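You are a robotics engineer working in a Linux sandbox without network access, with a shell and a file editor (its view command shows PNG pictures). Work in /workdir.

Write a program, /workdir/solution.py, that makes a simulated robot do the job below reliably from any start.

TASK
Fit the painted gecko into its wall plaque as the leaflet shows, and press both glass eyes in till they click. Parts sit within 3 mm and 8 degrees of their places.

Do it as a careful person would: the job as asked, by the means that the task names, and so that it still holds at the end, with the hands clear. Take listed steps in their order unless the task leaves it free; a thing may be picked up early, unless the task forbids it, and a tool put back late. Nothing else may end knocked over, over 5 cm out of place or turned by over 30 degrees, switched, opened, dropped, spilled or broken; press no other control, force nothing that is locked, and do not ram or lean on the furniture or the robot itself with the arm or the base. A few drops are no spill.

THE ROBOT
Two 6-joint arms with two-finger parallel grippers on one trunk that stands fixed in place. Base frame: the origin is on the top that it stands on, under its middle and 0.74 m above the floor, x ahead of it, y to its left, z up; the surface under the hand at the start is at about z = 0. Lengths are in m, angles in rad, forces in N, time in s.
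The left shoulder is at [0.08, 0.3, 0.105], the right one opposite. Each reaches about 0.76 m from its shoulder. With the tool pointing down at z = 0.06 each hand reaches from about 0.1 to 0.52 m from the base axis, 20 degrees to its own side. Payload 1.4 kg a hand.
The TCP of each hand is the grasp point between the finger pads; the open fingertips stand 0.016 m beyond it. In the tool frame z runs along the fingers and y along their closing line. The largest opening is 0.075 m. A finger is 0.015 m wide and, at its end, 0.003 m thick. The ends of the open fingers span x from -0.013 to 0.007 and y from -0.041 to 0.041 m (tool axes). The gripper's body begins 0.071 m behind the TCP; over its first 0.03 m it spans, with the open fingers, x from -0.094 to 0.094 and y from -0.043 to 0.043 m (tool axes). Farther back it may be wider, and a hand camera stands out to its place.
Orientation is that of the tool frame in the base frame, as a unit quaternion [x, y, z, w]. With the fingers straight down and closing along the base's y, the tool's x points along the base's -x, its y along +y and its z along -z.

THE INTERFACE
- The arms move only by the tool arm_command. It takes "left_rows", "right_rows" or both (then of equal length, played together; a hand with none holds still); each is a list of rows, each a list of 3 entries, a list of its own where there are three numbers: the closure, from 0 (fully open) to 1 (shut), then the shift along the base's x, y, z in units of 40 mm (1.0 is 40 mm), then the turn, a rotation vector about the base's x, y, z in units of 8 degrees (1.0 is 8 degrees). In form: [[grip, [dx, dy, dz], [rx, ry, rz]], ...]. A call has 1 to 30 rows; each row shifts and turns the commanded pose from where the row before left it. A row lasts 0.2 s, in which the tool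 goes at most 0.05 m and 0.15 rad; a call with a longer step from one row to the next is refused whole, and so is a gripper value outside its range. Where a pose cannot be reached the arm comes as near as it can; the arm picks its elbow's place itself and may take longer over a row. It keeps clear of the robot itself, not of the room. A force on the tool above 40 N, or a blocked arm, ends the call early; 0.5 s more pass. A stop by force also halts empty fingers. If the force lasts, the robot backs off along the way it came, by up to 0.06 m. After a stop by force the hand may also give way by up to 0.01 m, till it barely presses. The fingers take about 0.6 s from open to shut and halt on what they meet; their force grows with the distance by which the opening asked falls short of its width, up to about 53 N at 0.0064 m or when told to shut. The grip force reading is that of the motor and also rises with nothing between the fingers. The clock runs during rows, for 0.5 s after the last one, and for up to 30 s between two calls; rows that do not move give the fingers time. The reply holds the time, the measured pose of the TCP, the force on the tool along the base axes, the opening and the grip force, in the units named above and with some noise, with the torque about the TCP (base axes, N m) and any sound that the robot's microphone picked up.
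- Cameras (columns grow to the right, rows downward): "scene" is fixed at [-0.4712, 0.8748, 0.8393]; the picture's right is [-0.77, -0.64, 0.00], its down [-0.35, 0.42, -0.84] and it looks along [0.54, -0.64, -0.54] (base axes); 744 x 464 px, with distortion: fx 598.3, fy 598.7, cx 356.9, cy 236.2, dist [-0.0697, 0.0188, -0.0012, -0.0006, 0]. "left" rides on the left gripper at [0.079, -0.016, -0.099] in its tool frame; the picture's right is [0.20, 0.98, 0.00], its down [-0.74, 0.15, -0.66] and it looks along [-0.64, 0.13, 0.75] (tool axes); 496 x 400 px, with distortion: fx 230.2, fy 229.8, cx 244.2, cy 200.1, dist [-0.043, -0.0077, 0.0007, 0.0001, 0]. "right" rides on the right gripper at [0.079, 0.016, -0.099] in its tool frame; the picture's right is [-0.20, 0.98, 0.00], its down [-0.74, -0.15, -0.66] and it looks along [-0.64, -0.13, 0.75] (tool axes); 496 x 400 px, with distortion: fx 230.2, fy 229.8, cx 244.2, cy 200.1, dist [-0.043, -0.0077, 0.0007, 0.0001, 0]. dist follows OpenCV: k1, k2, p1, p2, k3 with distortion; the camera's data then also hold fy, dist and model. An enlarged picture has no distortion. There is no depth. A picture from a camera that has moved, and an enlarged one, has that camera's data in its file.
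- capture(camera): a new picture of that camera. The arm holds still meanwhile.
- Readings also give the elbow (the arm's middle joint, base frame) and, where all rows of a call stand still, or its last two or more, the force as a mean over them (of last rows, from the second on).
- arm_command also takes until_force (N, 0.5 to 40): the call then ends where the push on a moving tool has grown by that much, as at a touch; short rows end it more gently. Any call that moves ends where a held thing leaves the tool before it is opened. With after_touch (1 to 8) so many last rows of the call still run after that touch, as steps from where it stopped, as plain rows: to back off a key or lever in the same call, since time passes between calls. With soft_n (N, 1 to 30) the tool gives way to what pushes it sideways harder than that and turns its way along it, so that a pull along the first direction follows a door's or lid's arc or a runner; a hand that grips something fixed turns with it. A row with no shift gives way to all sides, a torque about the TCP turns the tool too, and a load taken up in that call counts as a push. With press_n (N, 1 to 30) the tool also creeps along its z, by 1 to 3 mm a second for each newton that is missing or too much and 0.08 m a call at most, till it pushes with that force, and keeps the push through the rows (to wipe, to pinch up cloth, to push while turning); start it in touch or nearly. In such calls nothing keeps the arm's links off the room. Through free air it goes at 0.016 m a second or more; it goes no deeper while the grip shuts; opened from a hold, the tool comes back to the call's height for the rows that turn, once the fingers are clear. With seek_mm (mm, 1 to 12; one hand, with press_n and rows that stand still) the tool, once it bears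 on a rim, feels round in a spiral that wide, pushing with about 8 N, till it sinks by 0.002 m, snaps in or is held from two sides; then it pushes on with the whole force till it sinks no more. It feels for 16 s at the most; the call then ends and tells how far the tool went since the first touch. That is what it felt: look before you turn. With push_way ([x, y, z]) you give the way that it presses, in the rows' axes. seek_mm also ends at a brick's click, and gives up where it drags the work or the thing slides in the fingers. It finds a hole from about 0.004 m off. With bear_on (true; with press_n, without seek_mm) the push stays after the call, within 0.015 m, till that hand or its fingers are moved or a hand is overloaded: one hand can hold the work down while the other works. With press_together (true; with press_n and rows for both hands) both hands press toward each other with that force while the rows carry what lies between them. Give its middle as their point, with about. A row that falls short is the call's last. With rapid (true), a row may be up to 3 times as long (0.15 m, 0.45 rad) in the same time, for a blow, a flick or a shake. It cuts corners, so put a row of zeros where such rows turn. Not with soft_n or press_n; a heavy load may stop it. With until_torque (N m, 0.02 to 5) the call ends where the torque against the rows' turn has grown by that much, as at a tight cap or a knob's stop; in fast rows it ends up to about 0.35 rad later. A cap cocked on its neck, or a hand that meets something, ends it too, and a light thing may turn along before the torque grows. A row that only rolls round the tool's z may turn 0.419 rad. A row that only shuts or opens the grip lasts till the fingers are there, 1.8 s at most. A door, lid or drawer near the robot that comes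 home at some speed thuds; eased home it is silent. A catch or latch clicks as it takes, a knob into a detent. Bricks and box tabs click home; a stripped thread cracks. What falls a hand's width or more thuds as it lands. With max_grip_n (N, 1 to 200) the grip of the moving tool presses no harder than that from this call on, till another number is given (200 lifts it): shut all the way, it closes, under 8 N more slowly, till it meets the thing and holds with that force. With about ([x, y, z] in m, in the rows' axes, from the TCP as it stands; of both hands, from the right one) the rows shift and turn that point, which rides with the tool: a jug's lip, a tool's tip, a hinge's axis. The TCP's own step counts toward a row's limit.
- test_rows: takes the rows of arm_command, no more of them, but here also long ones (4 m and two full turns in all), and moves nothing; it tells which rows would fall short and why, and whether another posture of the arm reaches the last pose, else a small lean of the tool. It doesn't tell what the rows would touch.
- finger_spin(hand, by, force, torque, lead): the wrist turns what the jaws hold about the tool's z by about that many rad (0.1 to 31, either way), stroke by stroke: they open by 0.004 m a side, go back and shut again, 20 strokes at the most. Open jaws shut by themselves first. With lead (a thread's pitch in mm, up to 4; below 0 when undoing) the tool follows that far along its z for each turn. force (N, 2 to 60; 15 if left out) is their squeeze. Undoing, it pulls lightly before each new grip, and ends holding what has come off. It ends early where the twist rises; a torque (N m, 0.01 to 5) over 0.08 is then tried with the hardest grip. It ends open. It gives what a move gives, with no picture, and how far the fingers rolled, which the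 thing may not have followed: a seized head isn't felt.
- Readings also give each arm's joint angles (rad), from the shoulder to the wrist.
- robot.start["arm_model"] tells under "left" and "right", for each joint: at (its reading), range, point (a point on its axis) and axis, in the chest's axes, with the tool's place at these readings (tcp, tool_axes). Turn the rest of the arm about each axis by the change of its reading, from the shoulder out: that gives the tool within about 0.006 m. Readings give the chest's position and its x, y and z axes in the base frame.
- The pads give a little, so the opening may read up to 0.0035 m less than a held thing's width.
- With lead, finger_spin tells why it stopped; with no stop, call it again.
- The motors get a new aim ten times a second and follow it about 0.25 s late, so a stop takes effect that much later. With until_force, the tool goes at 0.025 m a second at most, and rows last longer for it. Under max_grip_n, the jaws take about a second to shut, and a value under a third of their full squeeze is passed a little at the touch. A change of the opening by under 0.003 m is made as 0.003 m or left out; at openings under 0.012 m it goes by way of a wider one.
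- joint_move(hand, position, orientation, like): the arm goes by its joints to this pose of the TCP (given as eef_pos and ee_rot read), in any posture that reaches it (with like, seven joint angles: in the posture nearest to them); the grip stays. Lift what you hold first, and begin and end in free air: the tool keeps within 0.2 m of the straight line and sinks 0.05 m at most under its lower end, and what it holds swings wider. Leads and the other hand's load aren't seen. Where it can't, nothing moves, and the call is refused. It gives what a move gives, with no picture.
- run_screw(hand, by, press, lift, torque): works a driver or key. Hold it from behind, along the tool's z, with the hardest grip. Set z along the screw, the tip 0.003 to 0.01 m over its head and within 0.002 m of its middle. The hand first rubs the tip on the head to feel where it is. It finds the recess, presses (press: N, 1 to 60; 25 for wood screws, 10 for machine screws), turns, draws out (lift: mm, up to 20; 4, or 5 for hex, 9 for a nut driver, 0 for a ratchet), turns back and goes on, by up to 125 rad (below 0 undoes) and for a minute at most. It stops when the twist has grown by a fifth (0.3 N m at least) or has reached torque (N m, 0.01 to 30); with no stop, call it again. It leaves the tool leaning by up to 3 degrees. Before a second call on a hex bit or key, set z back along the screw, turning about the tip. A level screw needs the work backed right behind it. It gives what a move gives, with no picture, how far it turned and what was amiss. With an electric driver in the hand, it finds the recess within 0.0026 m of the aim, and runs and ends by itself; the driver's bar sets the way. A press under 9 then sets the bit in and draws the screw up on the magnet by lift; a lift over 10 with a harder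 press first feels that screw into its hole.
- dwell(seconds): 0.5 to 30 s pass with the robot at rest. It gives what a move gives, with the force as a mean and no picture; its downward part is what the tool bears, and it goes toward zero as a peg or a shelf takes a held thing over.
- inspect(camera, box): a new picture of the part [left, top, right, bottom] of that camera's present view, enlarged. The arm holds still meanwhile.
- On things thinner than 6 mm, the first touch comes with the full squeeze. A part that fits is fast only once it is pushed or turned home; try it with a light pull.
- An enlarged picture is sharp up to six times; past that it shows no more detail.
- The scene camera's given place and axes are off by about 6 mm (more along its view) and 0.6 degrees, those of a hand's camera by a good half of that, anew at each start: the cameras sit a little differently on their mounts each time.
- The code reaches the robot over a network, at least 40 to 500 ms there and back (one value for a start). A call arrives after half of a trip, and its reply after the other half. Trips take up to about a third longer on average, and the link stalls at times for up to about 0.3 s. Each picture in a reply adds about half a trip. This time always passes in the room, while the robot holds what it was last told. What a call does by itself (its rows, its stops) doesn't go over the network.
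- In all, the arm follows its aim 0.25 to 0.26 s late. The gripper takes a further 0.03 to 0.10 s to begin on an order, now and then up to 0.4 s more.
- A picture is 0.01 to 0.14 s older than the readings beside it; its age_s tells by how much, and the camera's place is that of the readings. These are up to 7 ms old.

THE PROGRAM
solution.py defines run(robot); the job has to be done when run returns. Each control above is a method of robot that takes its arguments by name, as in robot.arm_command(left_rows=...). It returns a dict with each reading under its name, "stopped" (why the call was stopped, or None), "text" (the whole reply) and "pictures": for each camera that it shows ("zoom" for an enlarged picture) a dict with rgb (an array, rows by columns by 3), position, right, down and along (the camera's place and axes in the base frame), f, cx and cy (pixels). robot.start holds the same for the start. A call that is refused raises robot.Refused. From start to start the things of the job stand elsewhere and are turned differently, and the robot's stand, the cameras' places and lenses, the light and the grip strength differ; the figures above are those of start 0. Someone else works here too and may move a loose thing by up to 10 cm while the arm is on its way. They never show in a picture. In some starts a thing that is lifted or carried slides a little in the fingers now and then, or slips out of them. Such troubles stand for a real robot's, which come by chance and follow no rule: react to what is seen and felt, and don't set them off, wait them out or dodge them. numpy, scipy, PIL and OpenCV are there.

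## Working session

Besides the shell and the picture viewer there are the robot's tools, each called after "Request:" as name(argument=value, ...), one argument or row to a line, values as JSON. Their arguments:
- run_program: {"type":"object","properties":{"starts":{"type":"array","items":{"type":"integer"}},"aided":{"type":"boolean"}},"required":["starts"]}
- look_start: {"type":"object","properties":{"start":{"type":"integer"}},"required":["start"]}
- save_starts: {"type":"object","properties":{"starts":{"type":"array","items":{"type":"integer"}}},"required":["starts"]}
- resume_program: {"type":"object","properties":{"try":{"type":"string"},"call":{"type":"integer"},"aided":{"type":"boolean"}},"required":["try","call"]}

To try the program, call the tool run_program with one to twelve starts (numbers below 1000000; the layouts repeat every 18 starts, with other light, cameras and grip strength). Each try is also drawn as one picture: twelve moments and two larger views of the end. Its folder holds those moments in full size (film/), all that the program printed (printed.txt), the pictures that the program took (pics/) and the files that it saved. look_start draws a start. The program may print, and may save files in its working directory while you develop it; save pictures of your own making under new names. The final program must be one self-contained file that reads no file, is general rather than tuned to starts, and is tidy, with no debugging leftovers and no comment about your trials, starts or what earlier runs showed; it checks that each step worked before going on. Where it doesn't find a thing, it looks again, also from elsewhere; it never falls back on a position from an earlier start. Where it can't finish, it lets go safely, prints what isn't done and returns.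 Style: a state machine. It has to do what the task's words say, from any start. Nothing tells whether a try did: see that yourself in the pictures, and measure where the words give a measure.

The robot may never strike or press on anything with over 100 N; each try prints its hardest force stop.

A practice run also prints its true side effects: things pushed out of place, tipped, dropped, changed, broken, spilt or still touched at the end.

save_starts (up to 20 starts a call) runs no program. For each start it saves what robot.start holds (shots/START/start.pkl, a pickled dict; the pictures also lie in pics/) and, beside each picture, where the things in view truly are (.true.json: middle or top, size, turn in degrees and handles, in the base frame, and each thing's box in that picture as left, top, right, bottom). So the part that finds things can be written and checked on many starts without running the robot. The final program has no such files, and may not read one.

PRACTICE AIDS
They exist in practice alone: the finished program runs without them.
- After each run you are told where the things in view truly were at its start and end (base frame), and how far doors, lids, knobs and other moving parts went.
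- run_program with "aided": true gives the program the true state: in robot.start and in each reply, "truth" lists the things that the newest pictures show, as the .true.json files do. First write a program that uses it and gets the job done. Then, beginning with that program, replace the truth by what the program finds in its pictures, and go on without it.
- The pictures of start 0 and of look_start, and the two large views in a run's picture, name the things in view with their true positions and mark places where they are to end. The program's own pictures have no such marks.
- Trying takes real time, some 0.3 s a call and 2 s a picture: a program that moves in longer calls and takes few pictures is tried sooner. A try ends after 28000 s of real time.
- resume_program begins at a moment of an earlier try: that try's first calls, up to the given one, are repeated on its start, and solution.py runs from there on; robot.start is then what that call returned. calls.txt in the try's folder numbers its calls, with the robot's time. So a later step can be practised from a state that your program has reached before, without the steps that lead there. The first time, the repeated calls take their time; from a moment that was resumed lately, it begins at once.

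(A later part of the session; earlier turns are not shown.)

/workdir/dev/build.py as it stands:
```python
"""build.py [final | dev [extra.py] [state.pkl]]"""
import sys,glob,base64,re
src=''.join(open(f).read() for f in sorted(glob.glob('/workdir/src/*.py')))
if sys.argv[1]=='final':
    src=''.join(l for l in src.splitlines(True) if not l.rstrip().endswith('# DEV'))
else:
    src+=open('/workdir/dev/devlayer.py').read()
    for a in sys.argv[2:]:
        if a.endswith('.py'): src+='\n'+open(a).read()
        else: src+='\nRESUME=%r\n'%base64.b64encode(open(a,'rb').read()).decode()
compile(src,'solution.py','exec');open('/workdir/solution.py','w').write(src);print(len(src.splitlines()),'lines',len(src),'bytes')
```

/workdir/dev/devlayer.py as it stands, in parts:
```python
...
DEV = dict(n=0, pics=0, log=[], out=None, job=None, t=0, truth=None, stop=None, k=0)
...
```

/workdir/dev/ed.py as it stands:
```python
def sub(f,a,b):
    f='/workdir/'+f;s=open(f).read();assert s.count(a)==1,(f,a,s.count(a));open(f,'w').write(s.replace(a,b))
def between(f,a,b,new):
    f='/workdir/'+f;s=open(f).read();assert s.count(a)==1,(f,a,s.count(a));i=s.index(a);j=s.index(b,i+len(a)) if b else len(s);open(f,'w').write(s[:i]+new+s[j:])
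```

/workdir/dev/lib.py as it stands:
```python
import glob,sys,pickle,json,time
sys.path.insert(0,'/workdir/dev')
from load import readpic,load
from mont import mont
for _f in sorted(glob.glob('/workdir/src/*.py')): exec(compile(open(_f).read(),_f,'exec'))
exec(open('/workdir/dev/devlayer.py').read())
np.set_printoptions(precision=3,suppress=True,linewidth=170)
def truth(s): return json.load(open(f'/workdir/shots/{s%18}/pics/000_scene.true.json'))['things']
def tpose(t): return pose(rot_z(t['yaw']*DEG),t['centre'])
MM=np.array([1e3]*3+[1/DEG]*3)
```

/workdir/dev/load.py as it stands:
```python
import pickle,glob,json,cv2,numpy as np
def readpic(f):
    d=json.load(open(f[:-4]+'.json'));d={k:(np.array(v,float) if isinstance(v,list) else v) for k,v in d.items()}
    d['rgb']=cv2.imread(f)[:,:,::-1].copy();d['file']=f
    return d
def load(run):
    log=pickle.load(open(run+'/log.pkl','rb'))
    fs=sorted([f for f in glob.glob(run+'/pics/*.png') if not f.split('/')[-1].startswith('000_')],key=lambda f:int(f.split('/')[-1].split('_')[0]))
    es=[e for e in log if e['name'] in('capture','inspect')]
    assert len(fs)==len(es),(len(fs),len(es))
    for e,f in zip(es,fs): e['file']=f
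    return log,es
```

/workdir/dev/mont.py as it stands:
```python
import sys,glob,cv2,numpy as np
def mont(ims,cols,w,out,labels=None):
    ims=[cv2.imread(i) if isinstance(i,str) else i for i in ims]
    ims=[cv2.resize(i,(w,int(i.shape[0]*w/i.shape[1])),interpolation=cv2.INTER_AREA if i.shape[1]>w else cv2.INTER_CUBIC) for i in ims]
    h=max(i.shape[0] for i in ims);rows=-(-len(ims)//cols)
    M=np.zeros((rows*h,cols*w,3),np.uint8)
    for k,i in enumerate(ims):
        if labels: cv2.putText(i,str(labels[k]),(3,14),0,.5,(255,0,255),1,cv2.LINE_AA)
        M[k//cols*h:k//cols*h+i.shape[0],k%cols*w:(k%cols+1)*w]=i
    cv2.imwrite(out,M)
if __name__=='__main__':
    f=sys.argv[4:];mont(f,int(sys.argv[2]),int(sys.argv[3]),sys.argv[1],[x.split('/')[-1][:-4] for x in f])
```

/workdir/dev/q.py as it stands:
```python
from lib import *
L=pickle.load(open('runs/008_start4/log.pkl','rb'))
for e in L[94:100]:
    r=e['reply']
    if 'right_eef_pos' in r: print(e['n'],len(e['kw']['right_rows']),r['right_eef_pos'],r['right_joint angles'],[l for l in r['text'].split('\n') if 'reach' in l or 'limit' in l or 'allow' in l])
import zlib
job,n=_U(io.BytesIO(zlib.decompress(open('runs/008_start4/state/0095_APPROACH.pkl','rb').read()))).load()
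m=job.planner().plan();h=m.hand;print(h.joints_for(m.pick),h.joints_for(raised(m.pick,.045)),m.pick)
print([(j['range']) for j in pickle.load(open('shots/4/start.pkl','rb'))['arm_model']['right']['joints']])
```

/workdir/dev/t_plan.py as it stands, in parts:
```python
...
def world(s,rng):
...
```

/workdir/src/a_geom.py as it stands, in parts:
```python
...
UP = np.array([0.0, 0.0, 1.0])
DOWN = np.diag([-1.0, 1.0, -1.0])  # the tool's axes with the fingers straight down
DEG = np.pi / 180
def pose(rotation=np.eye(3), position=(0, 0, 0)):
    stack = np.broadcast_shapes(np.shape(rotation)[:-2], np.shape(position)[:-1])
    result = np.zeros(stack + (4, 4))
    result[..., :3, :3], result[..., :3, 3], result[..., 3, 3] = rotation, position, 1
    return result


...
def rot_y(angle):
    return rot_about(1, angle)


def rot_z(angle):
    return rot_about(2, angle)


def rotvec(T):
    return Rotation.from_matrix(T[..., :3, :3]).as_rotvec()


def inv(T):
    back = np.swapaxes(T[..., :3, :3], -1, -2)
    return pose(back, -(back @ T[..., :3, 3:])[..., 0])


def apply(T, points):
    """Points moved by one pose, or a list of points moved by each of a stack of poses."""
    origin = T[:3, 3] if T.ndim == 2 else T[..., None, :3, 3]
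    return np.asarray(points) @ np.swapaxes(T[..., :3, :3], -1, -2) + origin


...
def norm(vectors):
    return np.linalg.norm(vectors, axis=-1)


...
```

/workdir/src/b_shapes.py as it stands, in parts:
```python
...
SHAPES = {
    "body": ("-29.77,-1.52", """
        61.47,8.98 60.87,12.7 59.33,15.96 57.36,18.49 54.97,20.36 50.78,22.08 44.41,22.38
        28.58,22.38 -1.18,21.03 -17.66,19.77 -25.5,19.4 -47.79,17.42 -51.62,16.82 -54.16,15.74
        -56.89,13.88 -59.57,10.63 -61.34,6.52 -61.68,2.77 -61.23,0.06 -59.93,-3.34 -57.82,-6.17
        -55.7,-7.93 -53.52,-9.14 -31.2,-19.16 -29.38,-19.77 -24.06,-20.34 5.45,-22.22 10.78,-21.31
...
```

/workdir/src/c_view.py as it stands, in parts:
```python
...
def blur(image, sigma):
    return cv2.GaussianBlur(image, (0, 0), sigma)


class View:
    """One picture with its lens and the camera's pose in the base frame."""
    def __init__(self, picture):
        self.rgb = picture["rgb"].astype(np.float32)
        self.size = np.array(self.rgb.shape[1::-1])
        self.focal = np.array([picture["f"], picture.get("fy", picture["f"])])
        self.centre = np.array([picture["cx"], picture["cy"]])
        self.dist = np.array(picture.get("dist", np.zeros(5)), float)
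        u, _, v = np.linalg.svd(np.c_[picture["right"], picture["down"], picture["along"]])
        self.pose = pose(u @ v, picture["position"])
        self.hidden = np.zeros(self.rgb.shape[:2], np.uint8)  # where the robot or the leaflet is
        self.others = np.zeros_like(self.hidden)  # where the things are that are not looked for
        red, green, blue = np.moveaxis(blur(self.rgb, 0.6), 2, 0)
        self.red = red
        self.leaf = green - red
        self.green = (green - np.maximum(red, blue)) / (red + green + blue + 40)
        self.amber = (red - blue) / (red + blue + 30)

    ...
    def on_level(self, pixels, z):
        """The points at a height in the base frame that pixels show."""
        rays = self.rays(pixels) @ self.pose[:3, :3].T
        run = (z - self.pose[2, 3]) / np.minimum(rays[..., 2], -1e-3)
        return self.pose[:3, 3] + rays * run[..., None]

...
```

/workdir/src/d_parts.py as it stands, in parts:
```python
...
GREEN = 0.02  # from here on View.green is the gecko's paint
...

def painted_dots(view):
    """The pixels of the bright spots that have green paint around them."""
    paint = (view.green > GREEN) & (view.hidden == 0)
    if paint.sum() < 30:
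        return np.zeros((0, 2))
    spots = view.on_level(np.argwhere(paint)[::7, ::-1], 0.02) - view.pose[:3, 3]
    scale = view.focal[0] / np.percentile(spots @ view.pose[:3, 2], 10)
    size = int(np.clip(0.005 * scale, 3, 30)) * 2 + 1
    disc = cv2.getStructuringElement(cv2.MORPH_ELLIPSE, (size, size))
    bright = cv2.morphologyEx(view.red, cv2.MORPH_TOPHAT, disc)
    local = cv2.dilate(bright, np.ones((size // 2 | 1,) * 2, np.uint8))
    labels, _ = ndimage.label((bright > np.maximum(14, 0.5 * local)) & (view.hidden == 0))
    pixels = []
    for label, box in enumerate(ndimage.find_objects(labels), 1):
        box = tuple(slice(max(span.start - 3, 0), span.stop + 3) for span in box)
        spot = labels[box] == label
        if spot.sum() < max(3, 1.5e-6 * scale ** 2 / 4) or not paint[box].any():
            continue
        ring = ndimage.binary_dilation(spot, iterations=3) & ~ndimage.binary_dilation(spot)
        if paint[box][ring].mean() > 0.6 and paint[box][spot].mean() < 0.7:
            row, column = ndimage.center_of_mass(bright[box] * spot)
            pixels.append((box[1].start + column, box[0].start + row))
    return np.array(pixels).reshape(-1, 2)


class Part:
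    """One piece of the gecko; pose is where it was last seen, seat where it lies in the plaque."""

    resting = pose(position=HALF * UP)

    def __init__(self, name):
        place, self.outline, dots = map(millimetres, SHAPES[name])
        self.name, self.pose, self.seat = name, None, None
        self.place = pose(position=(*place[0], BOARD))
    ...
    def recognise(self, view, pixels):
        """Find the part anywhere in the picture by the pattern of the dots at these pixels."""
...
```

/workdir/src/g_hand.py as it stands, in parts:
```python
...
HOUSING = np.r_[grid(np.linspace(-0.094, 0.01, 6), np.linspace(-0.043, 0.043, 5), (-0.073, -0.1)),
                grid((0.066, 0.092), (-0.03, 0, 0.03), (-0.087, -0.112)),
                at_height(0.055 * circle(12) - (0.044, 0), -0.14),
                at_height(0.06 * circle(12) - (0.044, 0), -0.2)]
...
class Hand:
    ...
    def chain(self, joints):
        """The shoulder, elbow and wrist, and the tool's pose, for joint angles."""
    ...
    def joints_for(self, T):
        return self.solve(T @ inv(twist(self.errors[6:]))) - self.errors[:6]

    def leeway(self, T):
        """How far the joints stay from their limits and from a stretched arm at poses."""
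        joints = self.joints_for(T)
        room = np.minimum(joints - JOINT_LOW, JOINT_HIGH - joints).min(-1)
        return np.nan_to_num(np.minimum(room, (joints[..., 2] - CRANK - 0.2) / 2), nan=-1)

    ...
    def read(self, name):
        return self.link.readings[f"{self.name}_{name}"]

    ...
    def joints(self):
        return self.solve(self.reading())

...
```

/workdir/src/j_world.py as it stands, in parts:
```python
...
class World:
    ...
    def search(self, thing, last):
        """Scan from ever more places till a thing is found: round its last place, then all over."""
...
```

View /workdir/v/m.png

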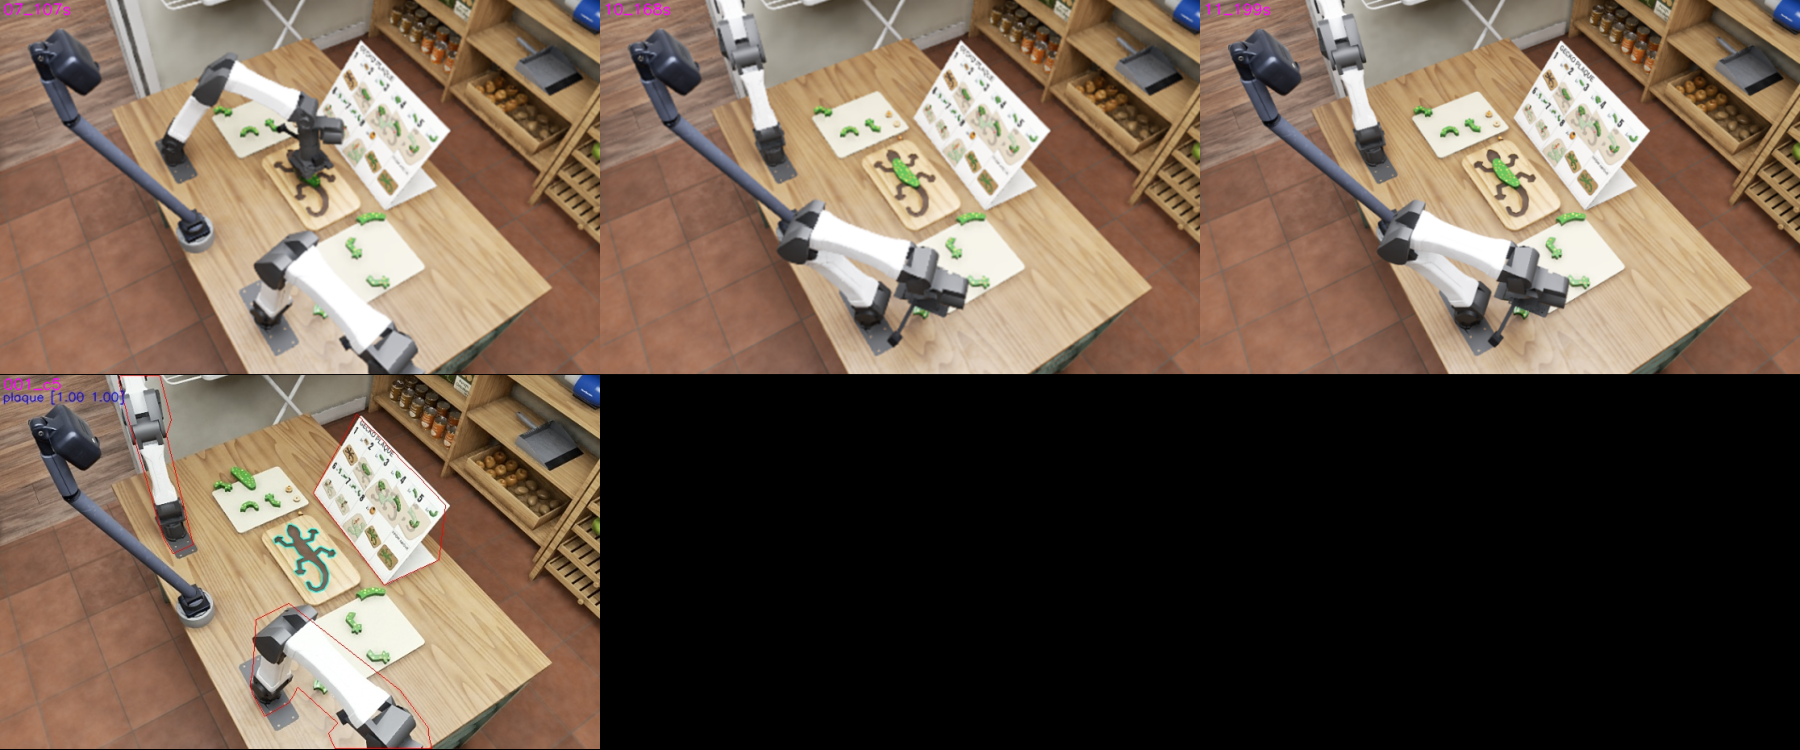

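```bash
cd /workdir; sed -i "s/if 'right_eef_pos' in r:/if 'right_rows' in e['kw']:/; /arm_model/d" dev/q.py; python3 dev/q.py; grep -n "" runs/008_start4/log.txt | sed -n 128,140p | cut -c1-200
```

```text
97 15 [0.1695, -0.381, 0.0724] [-0.838, -0.604, 0.0, 2.44, 1.222, 1.159, -1.358] ["right hand out of reach, approached as far as the arm can: row 14 (row 14: the arm would meet the robot's body; short by 0.008 m and 0.052 rad)", "right joints allow a turn about the tool's z of: [0.698, 0.0]"]
98 3 [0.169, -0.38, 0.0901] [-0.838, -0.607, 0.0, 2.372, 1.295, 1.159, -1.363] ["right joints allow a turn about the tool's z of: [0.873, -0.524]"]
99 8 [0.1753, -0.3753, 0.0754] [-0.838, -0.627, 0.0, 2.445, 1.23, 1.108, -1.421] ["right hand out of reach, approached as far as the arm can: row 7 (row 7: the arm would meet the robot's body; short by 0.009 m and 0.017 rad)", "right joints allow a turn about the tool's z of: [0.698, 0.0]"]
100 3 [0.1737, -0.3738, 0.0931] [-0.834, -0.628, 0.0, 2.374, 1.309, 1.112, -1.422] ["right joints allow a turn about the tool's z of: [0.873, -0.524]"]
128:92 t150   MISS 039  NONE suspect [ 0.5354 -0.0035  0.018 ]
129:92 t150 travel left [0.1707 0.1820 0.1384] 1
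130:95 t153   saw 040 head [1.00 1.00]  [0.1848 -0.3569 0.0026] yaw -136.8 tilt 0.5 [96 54]
131:95 t153   MISS 040  NONE suspect [ 0.178  -0.3207  0.018 ]
132:95 t153 == CHOOSE head
133:95 t153 == APPROACH head
134:95 t153 plan head right final c9.8 lean-24 w39 gap2
135:96 t159 travel right [0.1607 -0.3743 0.0646] 1
136:97 t163 held up right None [right hand out of reach, approached as far as the arm can]
137:98 t164 plan head right final c9.7 lean-24 w39 gap2
138:98 t164 travel right [0.1607 -0.3743 0.0646] 3
139:99 t167 held up right None [right hand out of reach, approached as far as the arm can]
140:100 t168 plan head right final c9.7 lean-24 w39 gap2Traceback (most recent call last):
  File "/workdir/dev/q.py", line 7, in <module>
    job,n=_U(io.BytesIO(zlib.decompress(open('runs/008_start4/state/0095_APPROACH.pkl','rb').read()))).load()
          ^^
NameError: name '_U' is not defined
```

```bash
cd /workdir; sed -i 's/\b_U\b/Unpick/g; s/\b_P\b/Pick/g' dev/devlayer.py; cat > dev/x_self.py <<'E'
def experiment(job):
    out=[];robot=DEV['robot']
    for hand in job.world.hands:
      for what,centre,az in(('base',hand.base,0.0),('base',hand.base,-hand.side*.9),('pole',np.zeros(3),0.0)):
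        if what=='base' and (hand.side>0)!=(az==0): continue
        for z in(.025,.08):
          for lean in(-24,0,24):
            for yaw in range(-180,180,30):
                d=np.array([np.cos(az),np.sin(az),0]);R=rot_z(az+yaw*DEG)@DOWN@rot_y(lean*DEG)
                rs=np.arange(.25,.059,-.01);Ts=pose(R,centre+rs[:,None]*d+z*UP);ok=hand.leeway(Ts)>.02
                if not ok[0]: continue
                n=np.cumprod(ok).sum();path=list(hand.chain(np.linspace(hand.joints(),hand.joints_for(Ts[0]),9))[1][1:-1])+list(Ts[:n])
                rows=[];P=hand.aim
                for T in path: rows.append([0,((T-P)[:3,3]/.04).tolist(),(rotvec(T@inv(P))/(8*DEG)).tolist()]);P=T
                r=robot.test_rows(**{hand.name+'_rows':rows});out.append((hand.name,what,az,z,lean,yaw,Ts[:n],r['text']))
    pickle.dump(out,open('self.pkl','wb'));print(len(out),out[0][-1],out[3][-1])
E
python3 dev/build.py dev dev/x_self.py
```

```text
2010 lines 99310 bytes
```

Request:
run_program(
  starts=[1],
  aided=true,
)

```text
start 1: the program ran to its end; ended at 17 s after 184 calls; force stops 0; side effects: none; picture: runs/009_start1/film.png
truly, at the start (base frame, m): gecko plaque middle [0.32, 0.0, 0.008], turned -90.0 degrees; gecko body middle [0.305, 0.388, 0.018], turned 85.0 degrees; gecko head middle [0.175, -0.194, 0.016], turned -43.0 degrees; thick tail piece middle [0.174, -0.418, 0.008], turned -8.0 degrees; curled tail piece middle [0.162, 0.198, 0.014], turned 155.0 degrees; right front leg middle [0.358, -0.377, 0.018], turned -157.0 degrees; left front leg middle [0.335, 0.254, 0.018], turned -105.0 degrees; right hind leg middle [0.2, 0.305, 0.018], turned -136.0 degrees; left hind leg middle [0.303, -0.256, 0.018], turned -60.0 degrees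; glass eye middle [0.41, 0.275, 0.021], turned -90.0 degrees; glass eye middle [0.189, 0.43, 0.006], turned -39.0 degrees; left gecko board middle [0.31, 0.295, 0.009], turned -90.0 degrees; right gecko board middle [0.31, -0.295, 0.005], turned -90.0 degrees; gecko leaflet middle [0.572, -0.023, 0.133], turned -91.0 degrees
truly, at the end (base frame, m): gecko plaque middle [0.32, 0.0, 0.008], turned -90.0 degrees; gecko body middle [0.305, 0.388, 0.018], turned 85.0 degrees; gecko head middle [0.175, -0.194, 0.016], turned -43.0 degrees; thick tail piece middle [0.174, -0.418, 0.008], turned -8.0 degrees; curled tail piece middle [0.162, 0.198, 0.014], turned 155.0 degrees; right front leg middle [0.358, -0.377, 0.018], turned -157.0 degrees; left front leg middle [0.335, 0.254, 0.018], turned -105.0 degrees; right hind leg middle [0.2, 0.305, 0.018], turned -136.0 degrees; left hind leg middle [0.303, -0.256, 0.018], turned -60.0 degrees; glass eye middle [0.41, 0.275, 0.021], turned -90.0 degrees; glass eye middle [0.189, 0.43, 0.006], turned -39.0 degrees; left gecko board middle [0.31, 0.295, 0.009], turned -90.0 degrees; right gecko board middle [0.31, -0.295, 0.005], turned -90.0 degrees; gecko leaflet middle [0.572, -0.023, 0.133], turned -91.0 degrees
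184 left hand would fall short: row 21, 22, 23, 24, 25, 26, 27 (row 21: the arm would meet the robot's body; short by 0.013 m and 0.0 rad; no clear posture reaches the last pose from here) left hand would fall short: row 13, 14, 15, 16, 17, 18, 19, 20, 21, 22, 23, 24, 25, 26, 27 (row 13: the arm would meet the robot's body; short by 0.004 m and 0.0 rad; no clear posture reaches the last pose from here)
184 t0 end: calls 184 pics 0 real 37 attempts [0 0 0 0 0 0 0 0 0 0]
```

```bash
cd /workdir; cat > dev/q.py <<'E'
from lib import *
import re,collections
out=pickle.load(open('runs/009_start1/self.pkl','rb'));tab=collections.defaultdict(list);D=[]
for h,what,az,z,lean,yaw,Ts,text in out:
    m=re.search(r'short: row (\d+)',text);k=int(m.group(1))-8 if m else None
    c=np.array([.06,.3 if h=='left' else -.3,0])*(what=='base')
    ok=len(Ts)-1 if k is None else k-1
    def mine(T):
        P=apply(T,HOUSING);low=P[:,2]<(.15 if what=='base' else 1)
        return norm((P-c)[low,:2]).min()*1e3 if low.any() else 999
    tab[h,what,z,lean].append('%d:%s%d(%d)'%(yaw,'<' if k is None else '',250-10*ok,mine(Ts[max(ok,0)])))
    if k is not None and 'body' not in text: print(text)
for k,v in tab.items():
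    print(k,' '.join(v))
E
python3 dev/q.py
```

```text
('left', 'base', 0.025, -24) -90:130(87) -60:140(80) -30:180(65) 0:210(80) 30:120(30) 60:140(80) 90:130(87)
('left', 'base', 0.025, 0) -120:150(86) -90:130(87) -60:120(74) -30:160(68) 0:160(67) 30:90(19) 60:120(74) 90:130(87) 120:150(86)
('left', 'base', 0.025, 24) -120:160(85) -90:120(79) -60:100(56) -30:120(62) 0:110(61) 30:80(22) 60:90(48) 90:130(89) 120:150(78)
('left', 'base', 0.08, -24) -90:120(86) -60:130(74) -30:160(50) 0:190(60) 30:100(21) 60:130(74) 90:120(86)
('left', 'base', 0.08, 0) -120:140(999) -90:120(999) -60:120(999) -30:120(999) 0:130(999) 30:90(999) 60:120(999) 90:120(999) 120:140(999)
('left', 'base', 0.08, 24) -120:150(86) -90:120(86) -60:100(99) -30:90(117) 30:80(108) 60:110(108) 90:120(86) 120:160(95)
('left', 'pole', 0.025, -24) -150:100(31) -120:110(52) -90:110(57) -60:110(37) -30:130(35) 0:170(40) 30:<120(30)
('left', 'pole', 0.025, 0) -180:130(25) -150:150(48) -120:120(46) -90:110(59) -60:100(58) -30:90(19) 0:110(17) 30:70(7) 60:<210(152)
('left', 'pole', 0.025, 24) -180:170(6) -150:180(38) -120:130(65) 0:<60(11) 30:70(12) 60:<160(112)
('left', 'pole', 0.08, -24) -150:80(13) -120:80(26) -90:80(30) -60:80(9) -30:<60(8) 0:140(10) 30:<120(30)
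('left', 'pole', 0.08, 0) -180:100(0) -150:120(19) -120:90(17) -90:80(31) -60:70(30) -30:70(7) 0:90(2) 30:<60(14) 60:<210(152)
('left', 'pole', 0.08, 24) -180:140(7) -150:160(26) -120:<200(115) 30:<60(3) 60:<160(112)
('right', 'base', 0.025, -24) -90:150(107) -60:140(80) -30:120(30) 0:210(80) 30:180(65) 60:150(90) 90:150(107)
('right', 'base', 0.025, 0) -120:150(86) -90:140(97) -60:120(74) -30:90(19) 0:160(67) 30:160(68) 60:150(100) 90:160(117) 120:160(95)
('right', 'base', 0.025, 24) -120:150(78) -90:130(89) -60:90(48) -30:90(32) 0:110(61) 30:130(72) 60:140(93) 90:160(118) 120:210(127)
('right', 'base', 0.08, -24) -90:120(86) -60:130(74) -30:100(21) 0:190(60) 30:160(50) 60:130(74) 90:120(86)
('right', 'base', 0.08, 0) -120:140(999) -90:120(999) -60:120(999) -30:90(999) 0:130(999) 30:120(999) 60:120(999) 90:120(999) 120:140(999)
('right', 'base', 0.08, 24) -120:150(86) -90:120(86) -60:110(108) -30:80(108) 30:90(117) 60:100(99) 90:120(86) 120:150(86)
('right', 'pole', 0.025, -24) -30:<120(30) 0:170(40) 30:130(35) 60:110(37) 90:110(57) 120:110(52) 150:100(31)
('right', 'pole', 0.025, 0) -180:130(25) -60:<210(152) -30:70(7) 0:110(17) 30:90(19) 60:100(58) 90:110(59) 120:120(46) 150:150(48)
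('right', 'pole', 0.025, 24) -180:170(6) -60:<160(112) -30:70(12) 0:<60(11) 120:130(65) 150:180(38)
('right', 'pole', 0.08, -24) -30:<120(30) 0:140(10) 30:<60(8) 60:80(9) 90:80(30) 120:80(26) 150:80(13)
('right', 'pole', 0.08, 0) -180:100(0) -60:<210(152) -30:<60(14) 0:90(2) 30:70(7) 60:70(30) 90:80(31) 120:90(17) 150:120(19)
('right', 'pole', 0.08, 24) -180:140(7) -60:<160(112) -30:<60(3) 120:<200(115) 150:160(26)
```

```bash
cd /workdir; cat > dev/q.py <<'E'
from lib import *
import re,collections
out=pickle.load(open('runs/009_start1/self.pkl','rb'));D=[]
for h,what,az,z,lean,yaw,Ts,text in out:
    m=re.search(r'short: row (\d+)',text);k=int(m.group(1))-8 if m else None
    D.append((h,what,z,lean,yaw,Ts,len(Ts) if k is None else k))
def seg(P,a,b):
    t=np.clip((P-a)@(b-a)/((b-a)@(b-a)),0,1);return norm(P-a-t[...,None]*(b-a))
def dist(x,h,Ts):
    s=1 if h=='left' else -1
    P=apply(Ts,np.array([[.079,-.016*s,-.099],[x[0],0,x[1]],[x[2],0,x[3]],[x[4],x[5],x[6]],[x[4],-x[5],x[6]]]))
    d=np.minimum(seg(P,np.array([.06,.3*s,0]),np.array([.06,.3*s,x[7]])),seg(P,np.array([x[8],0,x[9]]),np.array([x[10],.3*s,x[9]]))+x[11])
    return (d-x[[12,13,14,15,15]]).min(1)
def f(x):
    o=[]
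    for h,what,z,lean,yaw,Ts,k in D:
        d=dist(x,h,Ts);o.append(min(d[:k].min(),0) if k else 0);o.append(max(d[k],0) if k<len(Ts) else 0)
    return np.array(o)*1e3
x0=np.array([-.044,-.09,-.044,-.14,-.02,.03,-.06,.12,0,.1,.06,.03,.07,.09,.09,.08])
r=least_squares(lambda x:np.r_[f(x),(x-x0)*50],x0,x_scale=.01);print(r.x,abs(f(r.x)).max(),f(r.x).std())
for d,a,b in zip(D,*f(r.x).reshape(-1,2).T):
    if max(-a,b)>4: print(d[:5],a,b)
E
python3 dev/q.py
```

```text
[-0.035 -0.096 -0.044 -0.14  -0.025  0.016 -0.068  0.103  0.037  0.103  0.056  0.056  0.083  0.124  0.09   0.116] 20.968884819568963 4.232087612980678
('left', 'base', 0.025, -24, 0) 0.0 6.114056623430078
('left', 'base', 0.025, -24, 30) -7.591771778710968 0.0
('left', 'base', 0.025, 0, 30) -18.43138315318102 0.0
('left', 'base', 0.08, -24, -30) -5.352546695646623 0.0
('left', 'base', 0.08, -24, 30) -14.96981696272122 0.0
('left', 'base', 0.08, 0, -60) 0.0 4.812742667314018
('left', 'base', 0.08, 0, 0) 0.0 4.778527379993708
('left', 'base', 0.08, 0, 60) 0.0 4.812742667314018
('left', 'base', 0.08, 24, -30) 0.0 9.069325566397529
('left', 'base', 0.08, 24, 60) 0.0 9.688992159052528
('left', 'pole', 0.025, -24, -60) -6.986914811698982 0.0
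('left', 'pole', 0.025, -24, -30) -6.5724379476097825 4.896163889611796
('left', 'pole', 0.025, 0, -180) -7.200606445451438 0.0
('left', 'pole', 0.025, 0, -150) 0.0 9.15266703332672
('left', 'pole', 0.025, 0, -60) -4.394162271208021 0.0
('left', 'pole', 0.025, 0, -30) -4.708729273187898 3.807748962871435
('left', 'pole', 0.025, 0, 0) 0.0 4.371301710826836
('left', 'pole', 0.025, 0, 30) -13.559558115465247 0.0
('left', 'pole', 0.025, 24, -180) -5.694919253724132 0.0
('left', 'pole', 0.025, 24, -150) 0.0 12.283460380433473
('left', 'pole', 0.08, -24, -30) -7.974864373647694 0.0
('left', 'pole', 0.08, -24, 0) 0.0 16.929216689712074
('left', 'pole', 0.08, 0, -120) -5.704255703872313 0.0
('left', 'pole', 0.08, 0, -30) 0.0 4.079253977231037
('left', 'pole', 0.08, 0, 0) 0.0 20.968884819568963
('left', 'pole', 0.08, 24, -180) -8.103329221227265 0.0
('left', 'pole', 0.08, 24, -150) 0.0 9.377189200676234
('right', 'base', 0.025, -24, -90) 0.0 5.207504506274066
('right', 'base', 0.025, -24, -60) -7.043506411394243 0.0
('right', 'base', 0.025, -24, -30) -7.5917717787109815 0.0
('right', 'base', 0.025, -24, 0) 0.0 6.114056623430078
('right', 'base', 0.025, -24, 60) 0.0 7.64891994023481
('right', 'base', 0.025, -24, 90) 0.0 7.862540067825385
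('right', 'base', 0.025, 0, -30) -18.43138315318099 0.0
('right', 'base', 0.025, 0, 60) 0.0 15.711145595199454
('right', 'base', 0.025, 0, 90) 0.0 12.47579999302599
('right', 'base', 0.025, 0, 120) 0.0 4.375950030518314
('right', 'base', 0.025, 24, 30) 0.0 12.46674451866378
('right', 'base', 0.025, 24, 90) -9.301640187061796 0.0
('right', 'base', 0.08, -24, -30) -14.96981696272122 0.0
('right', 'base', 0.08, -24, 30) -5.352546695646651 0.0
('right', 'base', 0.08, 0, -60) 0.0 4.812742667313991
('right', 'base', 0.08, 0, 0) 0.0 4.778527379993694
('right', 'base', 0.08, 0, 60) 0.0 4.812742667313991
('right', 'base', 0.08, 24, -60) 0.0 9.688992159052528
('right', 'base', 0.08, 24, 60) -10.270944907477055 0.0
('right', 'base', 0.08, 24, 90) -13.36264994332044 0.0
('right', 'base', 0.08, 24, 120) -6.563603849363816 0.0
('right', 'pole', 0.025, -24, 30) -6.5724379476097825 4.896163889611796
('right', 'pole', 0.025, -24, 60) -6.986914811698982 0.0
('right', 'pole', 0.025, 0, -180) -7.200606445451438 0.0
('right', 'pole', 0.025, 0, -30) -13.559558115465247 0.0
('right', 'pole', 0.025, 0, 0) 0.0 4.371301710826836
('right', 'pole', 0.025, 0, 30) -4.708729273187898 3.807748962871435
('right', 'pole', 0.025, 0, 60) -4.394162271208021 0.0
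('right', 'pole', 0.025, 0, 150) 0.0 9.15266703332672
('right', 'pole', 0.025, 24, -180) -5.694919253724132 0.0
('right', 'pole', 0.025, 24, 150) 0.0 12.283460380433473
('right', 'pole', 0.08, -24, 0) 0.0 16.929216689712074
('right', 'pole', 0.08, -24, 30) -7.974864373647694 0.0
('right', 'pole', 0.08, 0, 0) 0.0 20.968884819568963
('right', 'pole', 0.08, 0, 30) 0.0 4.079253977231037
('right', 'pole', 0.08, 0, 120) -5.704255703872313 0.0
('right', 'pole', 0.08, 24, -180) -8.103329221227265 0.0
('right', 'pole', 0.08, 24, 150) 0.0 9.377189200676234
```

```bash
cd /workdir; cat >> dev/lib.py <<'E'
def pics(run): return sorted([f for f in glob.glob(run+'/pics/*.png') if not f.split('/')[-1].startswith('000_')],key=lambda f:int(f.split('/')[-1].split('_')[0]))
def dview(run,k):
    d=pickle.load(open(glob.glob(f'{run}/dbg/{k:03d}_*.pkl')[0],'rb'));v=View(readpic(pics(run)[d['pic']-1]));v.pose=d['pose']
    v.hidden,v.others=(np.unpackbits(d[k])[:v.hidden.size].reshape(v.hidden.shape) for k in('hidden','others'));return v
def state(f):
    job,n=Unpick(io.BytesIO(zlib.decompress(open(f,'rb').read()))).load();return job
def u8(a,lo,hi): return cv2.cvtColor(np.clip((a-lo)/(hi-lo)*255,0,255).astype(np.uint8),cv2.COLOR_GRAY2BGR)
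E
cat > dev/q.py <<'E'
from lib import *
ims=[]
for k in(17,52,38):
    v=dview('runs/008_start1',k);r,g,b=np.moveaxis(blur(v.rgb,.6),2,0)
    ims+=[u8(r,0,255),u8(r-b,-20,150),u8(g-r,-30,60),u8(v.green,-.02,.06),u8(g-b,-20,150)]
mont(ims,5,360,'v/m.png')
E
python3 dev/q.py
```

```text
(no output)
```

View /workdir/v/m.png

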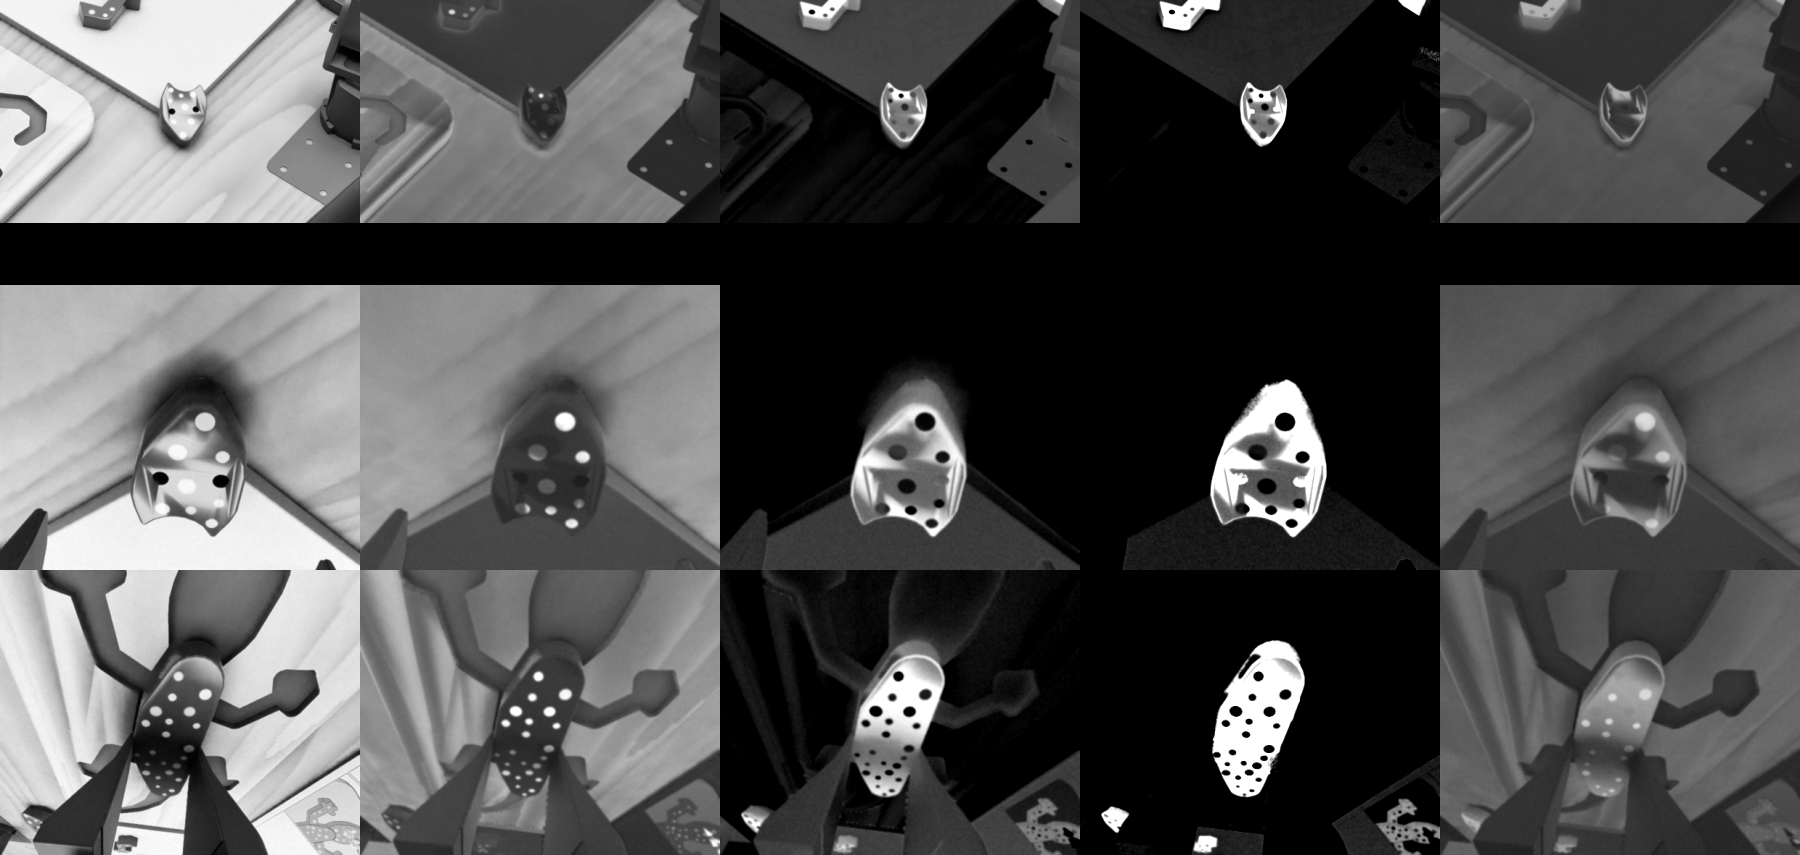

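```bash
cd /workdir; python3 - <<'E'
import sys;sys.path.insert(0,'dev')
from ed import *
sub('src/c_view.py','''        self.leaf = green - red
''','''        self.leaf, self.warm = green - red, red - blue
''')
between('src/d_parts.py','def painted_dots(view):','class Part:','''def painted_dots(view):
    """The pixels of the yellow and orange spots that have green paint, or its glare, round them."""
    paint = (view.green > GREEN) & (view.hidden == 0)
    if paint.sum() < 30:
        return np.zeros((0, 2))
    spots = view.on_level(np.argwhere(paint)[::7, ::-1], 0.02) - view.pose[:3, 3]
    scale = view.focal[0] / np.percentile(spots @ view.pose[:3, 2], 10)
    size = int(np.clip(0.005 * scale, 3, 30)) * 2 + 1
    disc = cv2.getStructuringElement(cv2.MORPH_ELLIPSE, (size, size))
    paint = (view.green > 0.3 * GREEN) & (cv2.dilate(paint.astype(np.uint8), disc, iterations=2) > 0)
    bright = cv2.morphologyEx(view.warm - view.leaf, cv2.MORPH_TOPHAT, disc)
    local = cv2.dilate(bright, np.ones((size // 2 | 1,) * 2, np.uint8))
    labels, _ = ndimage.label((bright > np.maximum(14, 0.5 * local)) & (view.hidden == 0))
    pixels = []
    for label, box in enumerate(ndimage.find_objects(labels), 1):
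        box = tuple(slice(max(span.start - 3, 0), span.stop + 3) for span in box)
        spot = labels[box] == label
        if spot.sum() < max(3, 1.5e-6 * scale ** 2 / 4) or not paint[box].any():
            continue
        ring = ndimage.binary_dilation(spot, iterations=3) & ~ndimage.binary_dilation(spot)
        if paint[box][ring].mean() > 0.6 and paint[box][spot].mean() < 0.7:
            row, column = ndimage.center_of_mass(bright[box] * spot)
            pixels.append((box[1].start + column, box[0].start + row))
    return np.array(pixels).reshape(-1, 2)


''')
E
cat > dev/q.py <<'E'
from lib import *
P=[Part(n) for n in SHAPES]
for k in(17,52,56,24,25,54,55):
    v=dview('runs/008_start1',k);d=painted_dots(v)
    print(k,len(d),[(p.name,np.round(f.shares,2)) for p in P if (f:=p.recognise(v,d))])
E
python3 dev/q.py; python3 dev/t_parts.py | cut -c1-200; sed -i 's/view.warm - view.leaf, cv2.MORPH_TOPHAT/view.warm, cv2.MORPH_TOPHAT/' src/d_parts.py; python3 dev/q.py; python3 dev/t_parts.py | cut -c1-200
```

```text
17 13 [('head', array([0.93, 1.  ]))]
52 5 []
56 8 [('head', array([0.99, 1.  ]))]
24 9 []
25 9 []
54 6 []
55 9 [('left hind leg', array([1., 1.]))]
runs/005_start4/pics/013_zoom.png gecko head MISS 7 []
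runs/005_start4/pics/327_right.png left hind leg MISS 7 []
runs/005_start12/pics/018_zoom.png right hind leg MISS 0 []
runs/005_start12/pics/120_left.png curled tail piece WRONG 6 ['curled tail 0.97/0.98 d80 tilt2/0']
runs/005_start12/pics/121_zoom.png curled tail piece MISS 0 []
runs/005_start12/pics/126_left.png curled tail piece MISS 3 []
runs/005_start12/pics/127_zoom.png curled tail piece MISS 1 []
runs/005_start12/pics/132_left.png curled tail piece WRONG 11 ['curled tail 0.87/1.00 d75 tilt5/0']
runs/005_start12/pics/133_zoom.png curled tail piece MISS 0 []
runs/005_start12/pics/143_left.png left front leg MISS 14 ['body 1.00/1.00 d7 tilt2/0']
120 10 0.3012568414211273
17 5 []
52 5 []
56 8 [('head', array([0.99, 1.  ]))]
24 7 []
25 9 []
54 5 []
55 7 [('left hind leg', array([1., 1.]))]
runs/005_start4/pics/013_zoom.png gecko head MISS 6 []
runs/005_start4/pics/327_right.png left hind leg MISS 6 []
runs/005_start12/pics/018_zoom.png right hind leg MISS 0 []
runs/005_start12/pics/120_left.png curled tail piece WRONG 6 ['curled tail 0.97/0.98 d80 tilt2/0']
runs/005_start12/pics/121_zoom.png curled tail piece MISS 0 []
runs/005_start12/pics/126_left.png curled tail piece MISS 0 []
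runs/005_start12/pics/127_zoom.png curled tail piece MISS 1 []
runs/005_start12/pics/132_left.png curled tail piece WRONG 6 ['curled tail 0.87/1.00 d75 tilt5/0']
runs/005_start12/pics/133_zoom.png curled tail piece MISS 0 []
runs/005_start12/pics/143_left.png left front leg MISS 12 ['body 1.00/1.00 d7 tilt2/0']
runs/005_start12/pics/149_left.png left front leg MISS 6 []
runs/005_start12/pics/300_right.png left hind leg MISS 12 ['thick tail 0.93/1.00 d4 tilt3/0']
120 12 0.2859506150086721
```

```bash
cd /workdir; python3 - <<'E'
import sys;sys.path.insert(0,'dev')
from ed import *
between('src/d_parts.py','    bright = cv2.morphologyEx(view.warm','class Part:','''    pixels = []
    for image in (view.warm - view.leaf, -2000 * np.clip(view.green, -GREEN, 0.6 * GREEN)):
        bright = cv2.morphologyEx(image, cv2.MORPH_TOPHAT, disc)
        local = cv2.dilate(bright, np.ones((size // 2 | 1,) * 2, np.uint8))
        labels, _ = ndimage.label((bright > np.maximum(14, 0.5 * local)) & (view.hidden == 0))
        for label, box in enumerate(ndimage.find_objects(labels), 1):
            box = tuple(slice(max(span.start - 3, 0), span.stop + 3) for span in box)
            spot = labels[box] == label
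            if spot.sum() < max(3, (0.001 * scale) ** 2) or not paint[box].any():
                continue
            ring = ndimage.binary_dilation(spot, iterations=3) & ~ndimage.binary_dilation(spot)
            if paint[box][ring].mean() > 0.6 and paint[box][spot].mean() < 0.7:
                pixel = np.add(ndimage.center_of_mass(bright[box] * spot), (box[0].start, box[1].start))[::-1]
                if all(norm(pixel - other) > 0.002 * scale for other in pixels):
                    pixels.append(pixel)
    return np.array(pixels).reshape(-1, 2)


''')
E
python3 dev/q.py; python3 dev/t_parts.py | cut -c1-200
```

```text
17 14 [('head', array([0.93, 1.  ]))]
52 8 [('head', array([0.99, 1.  ]))]
56 8 [('head', array([0.99, 1.  ]))]
24 12 [('left front leg', array([0.92, 0.77]))]
25 11 []
54 8 [('right front leg', array([1., 1.]))]
55 9 [('left hind leg', array([1., 1.]))]
runs/005_start4/pics/013_zoom.png gecko head MISS 7 []
runs/005_start12/pics/018_zoom.png right hind leg MISS 0 []
runs/005_start12/pics/120_left.png curled tail piece WRONG 7 ['curled tail 0.97/0.98 d80 tilt2/0']
runs/005_start12/pics/121_zoom.png curled tail piece MISS 0 []
runs/005_start12/pics/126_left.png curled tail piece MISS 8 []
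runs/005_start12/pics/127_zoom.png curled tail piece MISS 1 []
runs/005_start12/pics/132_left.png curled tail piece WRONG 11 ['curled tail 0.87/1.00 d75 tilt5/0']
runs/005_start12/pics/133_zoom.png curled tail piece MISS 0 []
120 8 0.3552000900109609
```

```bash
cd /workdir; sed -i 's/^    if h==.left.:print.*//' dev/an2.py; python3 dev/an2.py | grep -v mount.*std | cut -c1-220
```

```text
4 left mount [ 0.0789 -0.0166 -0.0995 -0.5998 -0.4883  1.3033] [0.6624 0.7805 0.548  0.0498 0.0533 0.0531]
  g 0 off [-1.2319 -1.6976  1.9575 -4.1663 -0.9497 -1.639 ] mount [ 1.2806 -2.7068  1.2642 -0.3081 -0.1148 -0.1094] comp [0. 0. 0. 0. 0. 0.] 
     rms [0.8556 0.9482 1.3919 0.1119 0.1192 0.1321] max [1.5314 1.9633 2.4118 0.2696 0.2678 0.2374]
  g 1 off [-1.2127 -4.9979  1.3094 -2.7478 -0.9474 -1.6655] mount [ 1.2533 -7.8623  7.875  -0.3467 -0.1159 -0.1101] comp [-0.      4.6254  0.2327 -9.7612  4.8057  0.0227] 
     rms [0.8361 1.0756 0.3841 0.1472 0.1948 0.1346] max [1.5947 2.0678 0.6479 0.3682 0.3706 0.24  ]
4 right mount [ 0.0791  0.0165 -0.0994 -0.5149 -0.6326  1.69  ] [0.606  0.7195 0.5724 0.0851 0.0561 0.0506]
  g 0 off [ 0.1487  0.5193  0.8693 -0.6339 -1.544  -0.2469] mount [-0.0686  0.7674 -6.126  -0.0444  0.1134  0.0974] comp [0. 0. 0. 0. 0. 0.] 
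     rms [0.4897 0.5995 1.277  0.1513 0.1323 0.0935] max [0.9919 1.6488 2.6725 0.3436 0.4138 0.1743]
  g 1 off [ 0.1456  0.1572 -1.7979 -0.481  -1.5454 -0.2119] mount [-0.0124  0.2361 -5.4531 -0.0453  0.1158  0.0976] comp [-0.      0.5316  9.2517  7.3605 -3.3551  0.019 ] 
     rms [0.4721 0.5535 1.2626 0.1438 0.1243 0.0934] max [0.9451 1.6044 2.5002 0.3588 0.3653 0.174 ]
12 left mount [ 0.0792 -0.0163 -0.0995 -0.599  -0.4885  1.3046] [0.8647 0.4992 0.5793 0.0689 0.0699 0.059 ]
  g 0 off [ 0.7556  1.1054  0.1662  0.7239 -0.5928 -0.7595] mount [-1.7661  2.3456 -3.5537 -0.3154 -0.0743 -0.0072] comp [0. 0. 0. 0. 0. 0.] 
     rms [0.4634 0.7543 0.8479 0.1593 0.1249 0.1001] max [0.9029 1.4081 1.6777 0.2979 0.3073 0.2182]
  g 1 off [ 0.7572  1.7407 -1.5185  0.5697 -0.5921 -0.7978] mount [-1.7972  3.0526 -4.5604 -0.3075 -0.0738 -0.0052] comp [-0.     -0.8389  5.9369 16.2183 -7.8331  0.0479] 
     rms [0.4523 0.7903 0.8078 0.1667 0.1175 0.1004] max [0.9233 1.4132 1.4888 0.3129 0.2846 0.2194]
12 right mount [ 0.0788  0.0163 -0.0994 -0.5144 -0.6328  1.6911] [0.7853 0.5075 0.4303 0.0533 0.0679 0.0586]
  g 0 off [-1.472   1.8402  0.3671  2.0584 -0.0537 -1.1341] mount [-0.4406  5.2175 -1.8068 -0.3727 -0.1219 -0.0743] comp [0. 0. 0. 0. 0. 0.] 
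     rms [0.7644 0.851  1.1475 0.446  0.3949 0.2415] max [1.5168 1.8532 2.1983 1.4516 1.1888 0.7433]
  g 1 off [-1.4755  2.8536 -3.1343  2.0295 -0.0583 -1.0808] mount [-0.3734  5.7219 -2.5527 -0.3667 -0.1156 -0.0714] comp [ -0.      -1.346   11.8163   8.8963 -11.1328  -0.0131] 
     rms [0.7631 0.8847 1.0868 0.4548 0.3612 0.242 ] max [1.4856 1.9057 2.5211 1.4835 1.0458 0.7433]
```

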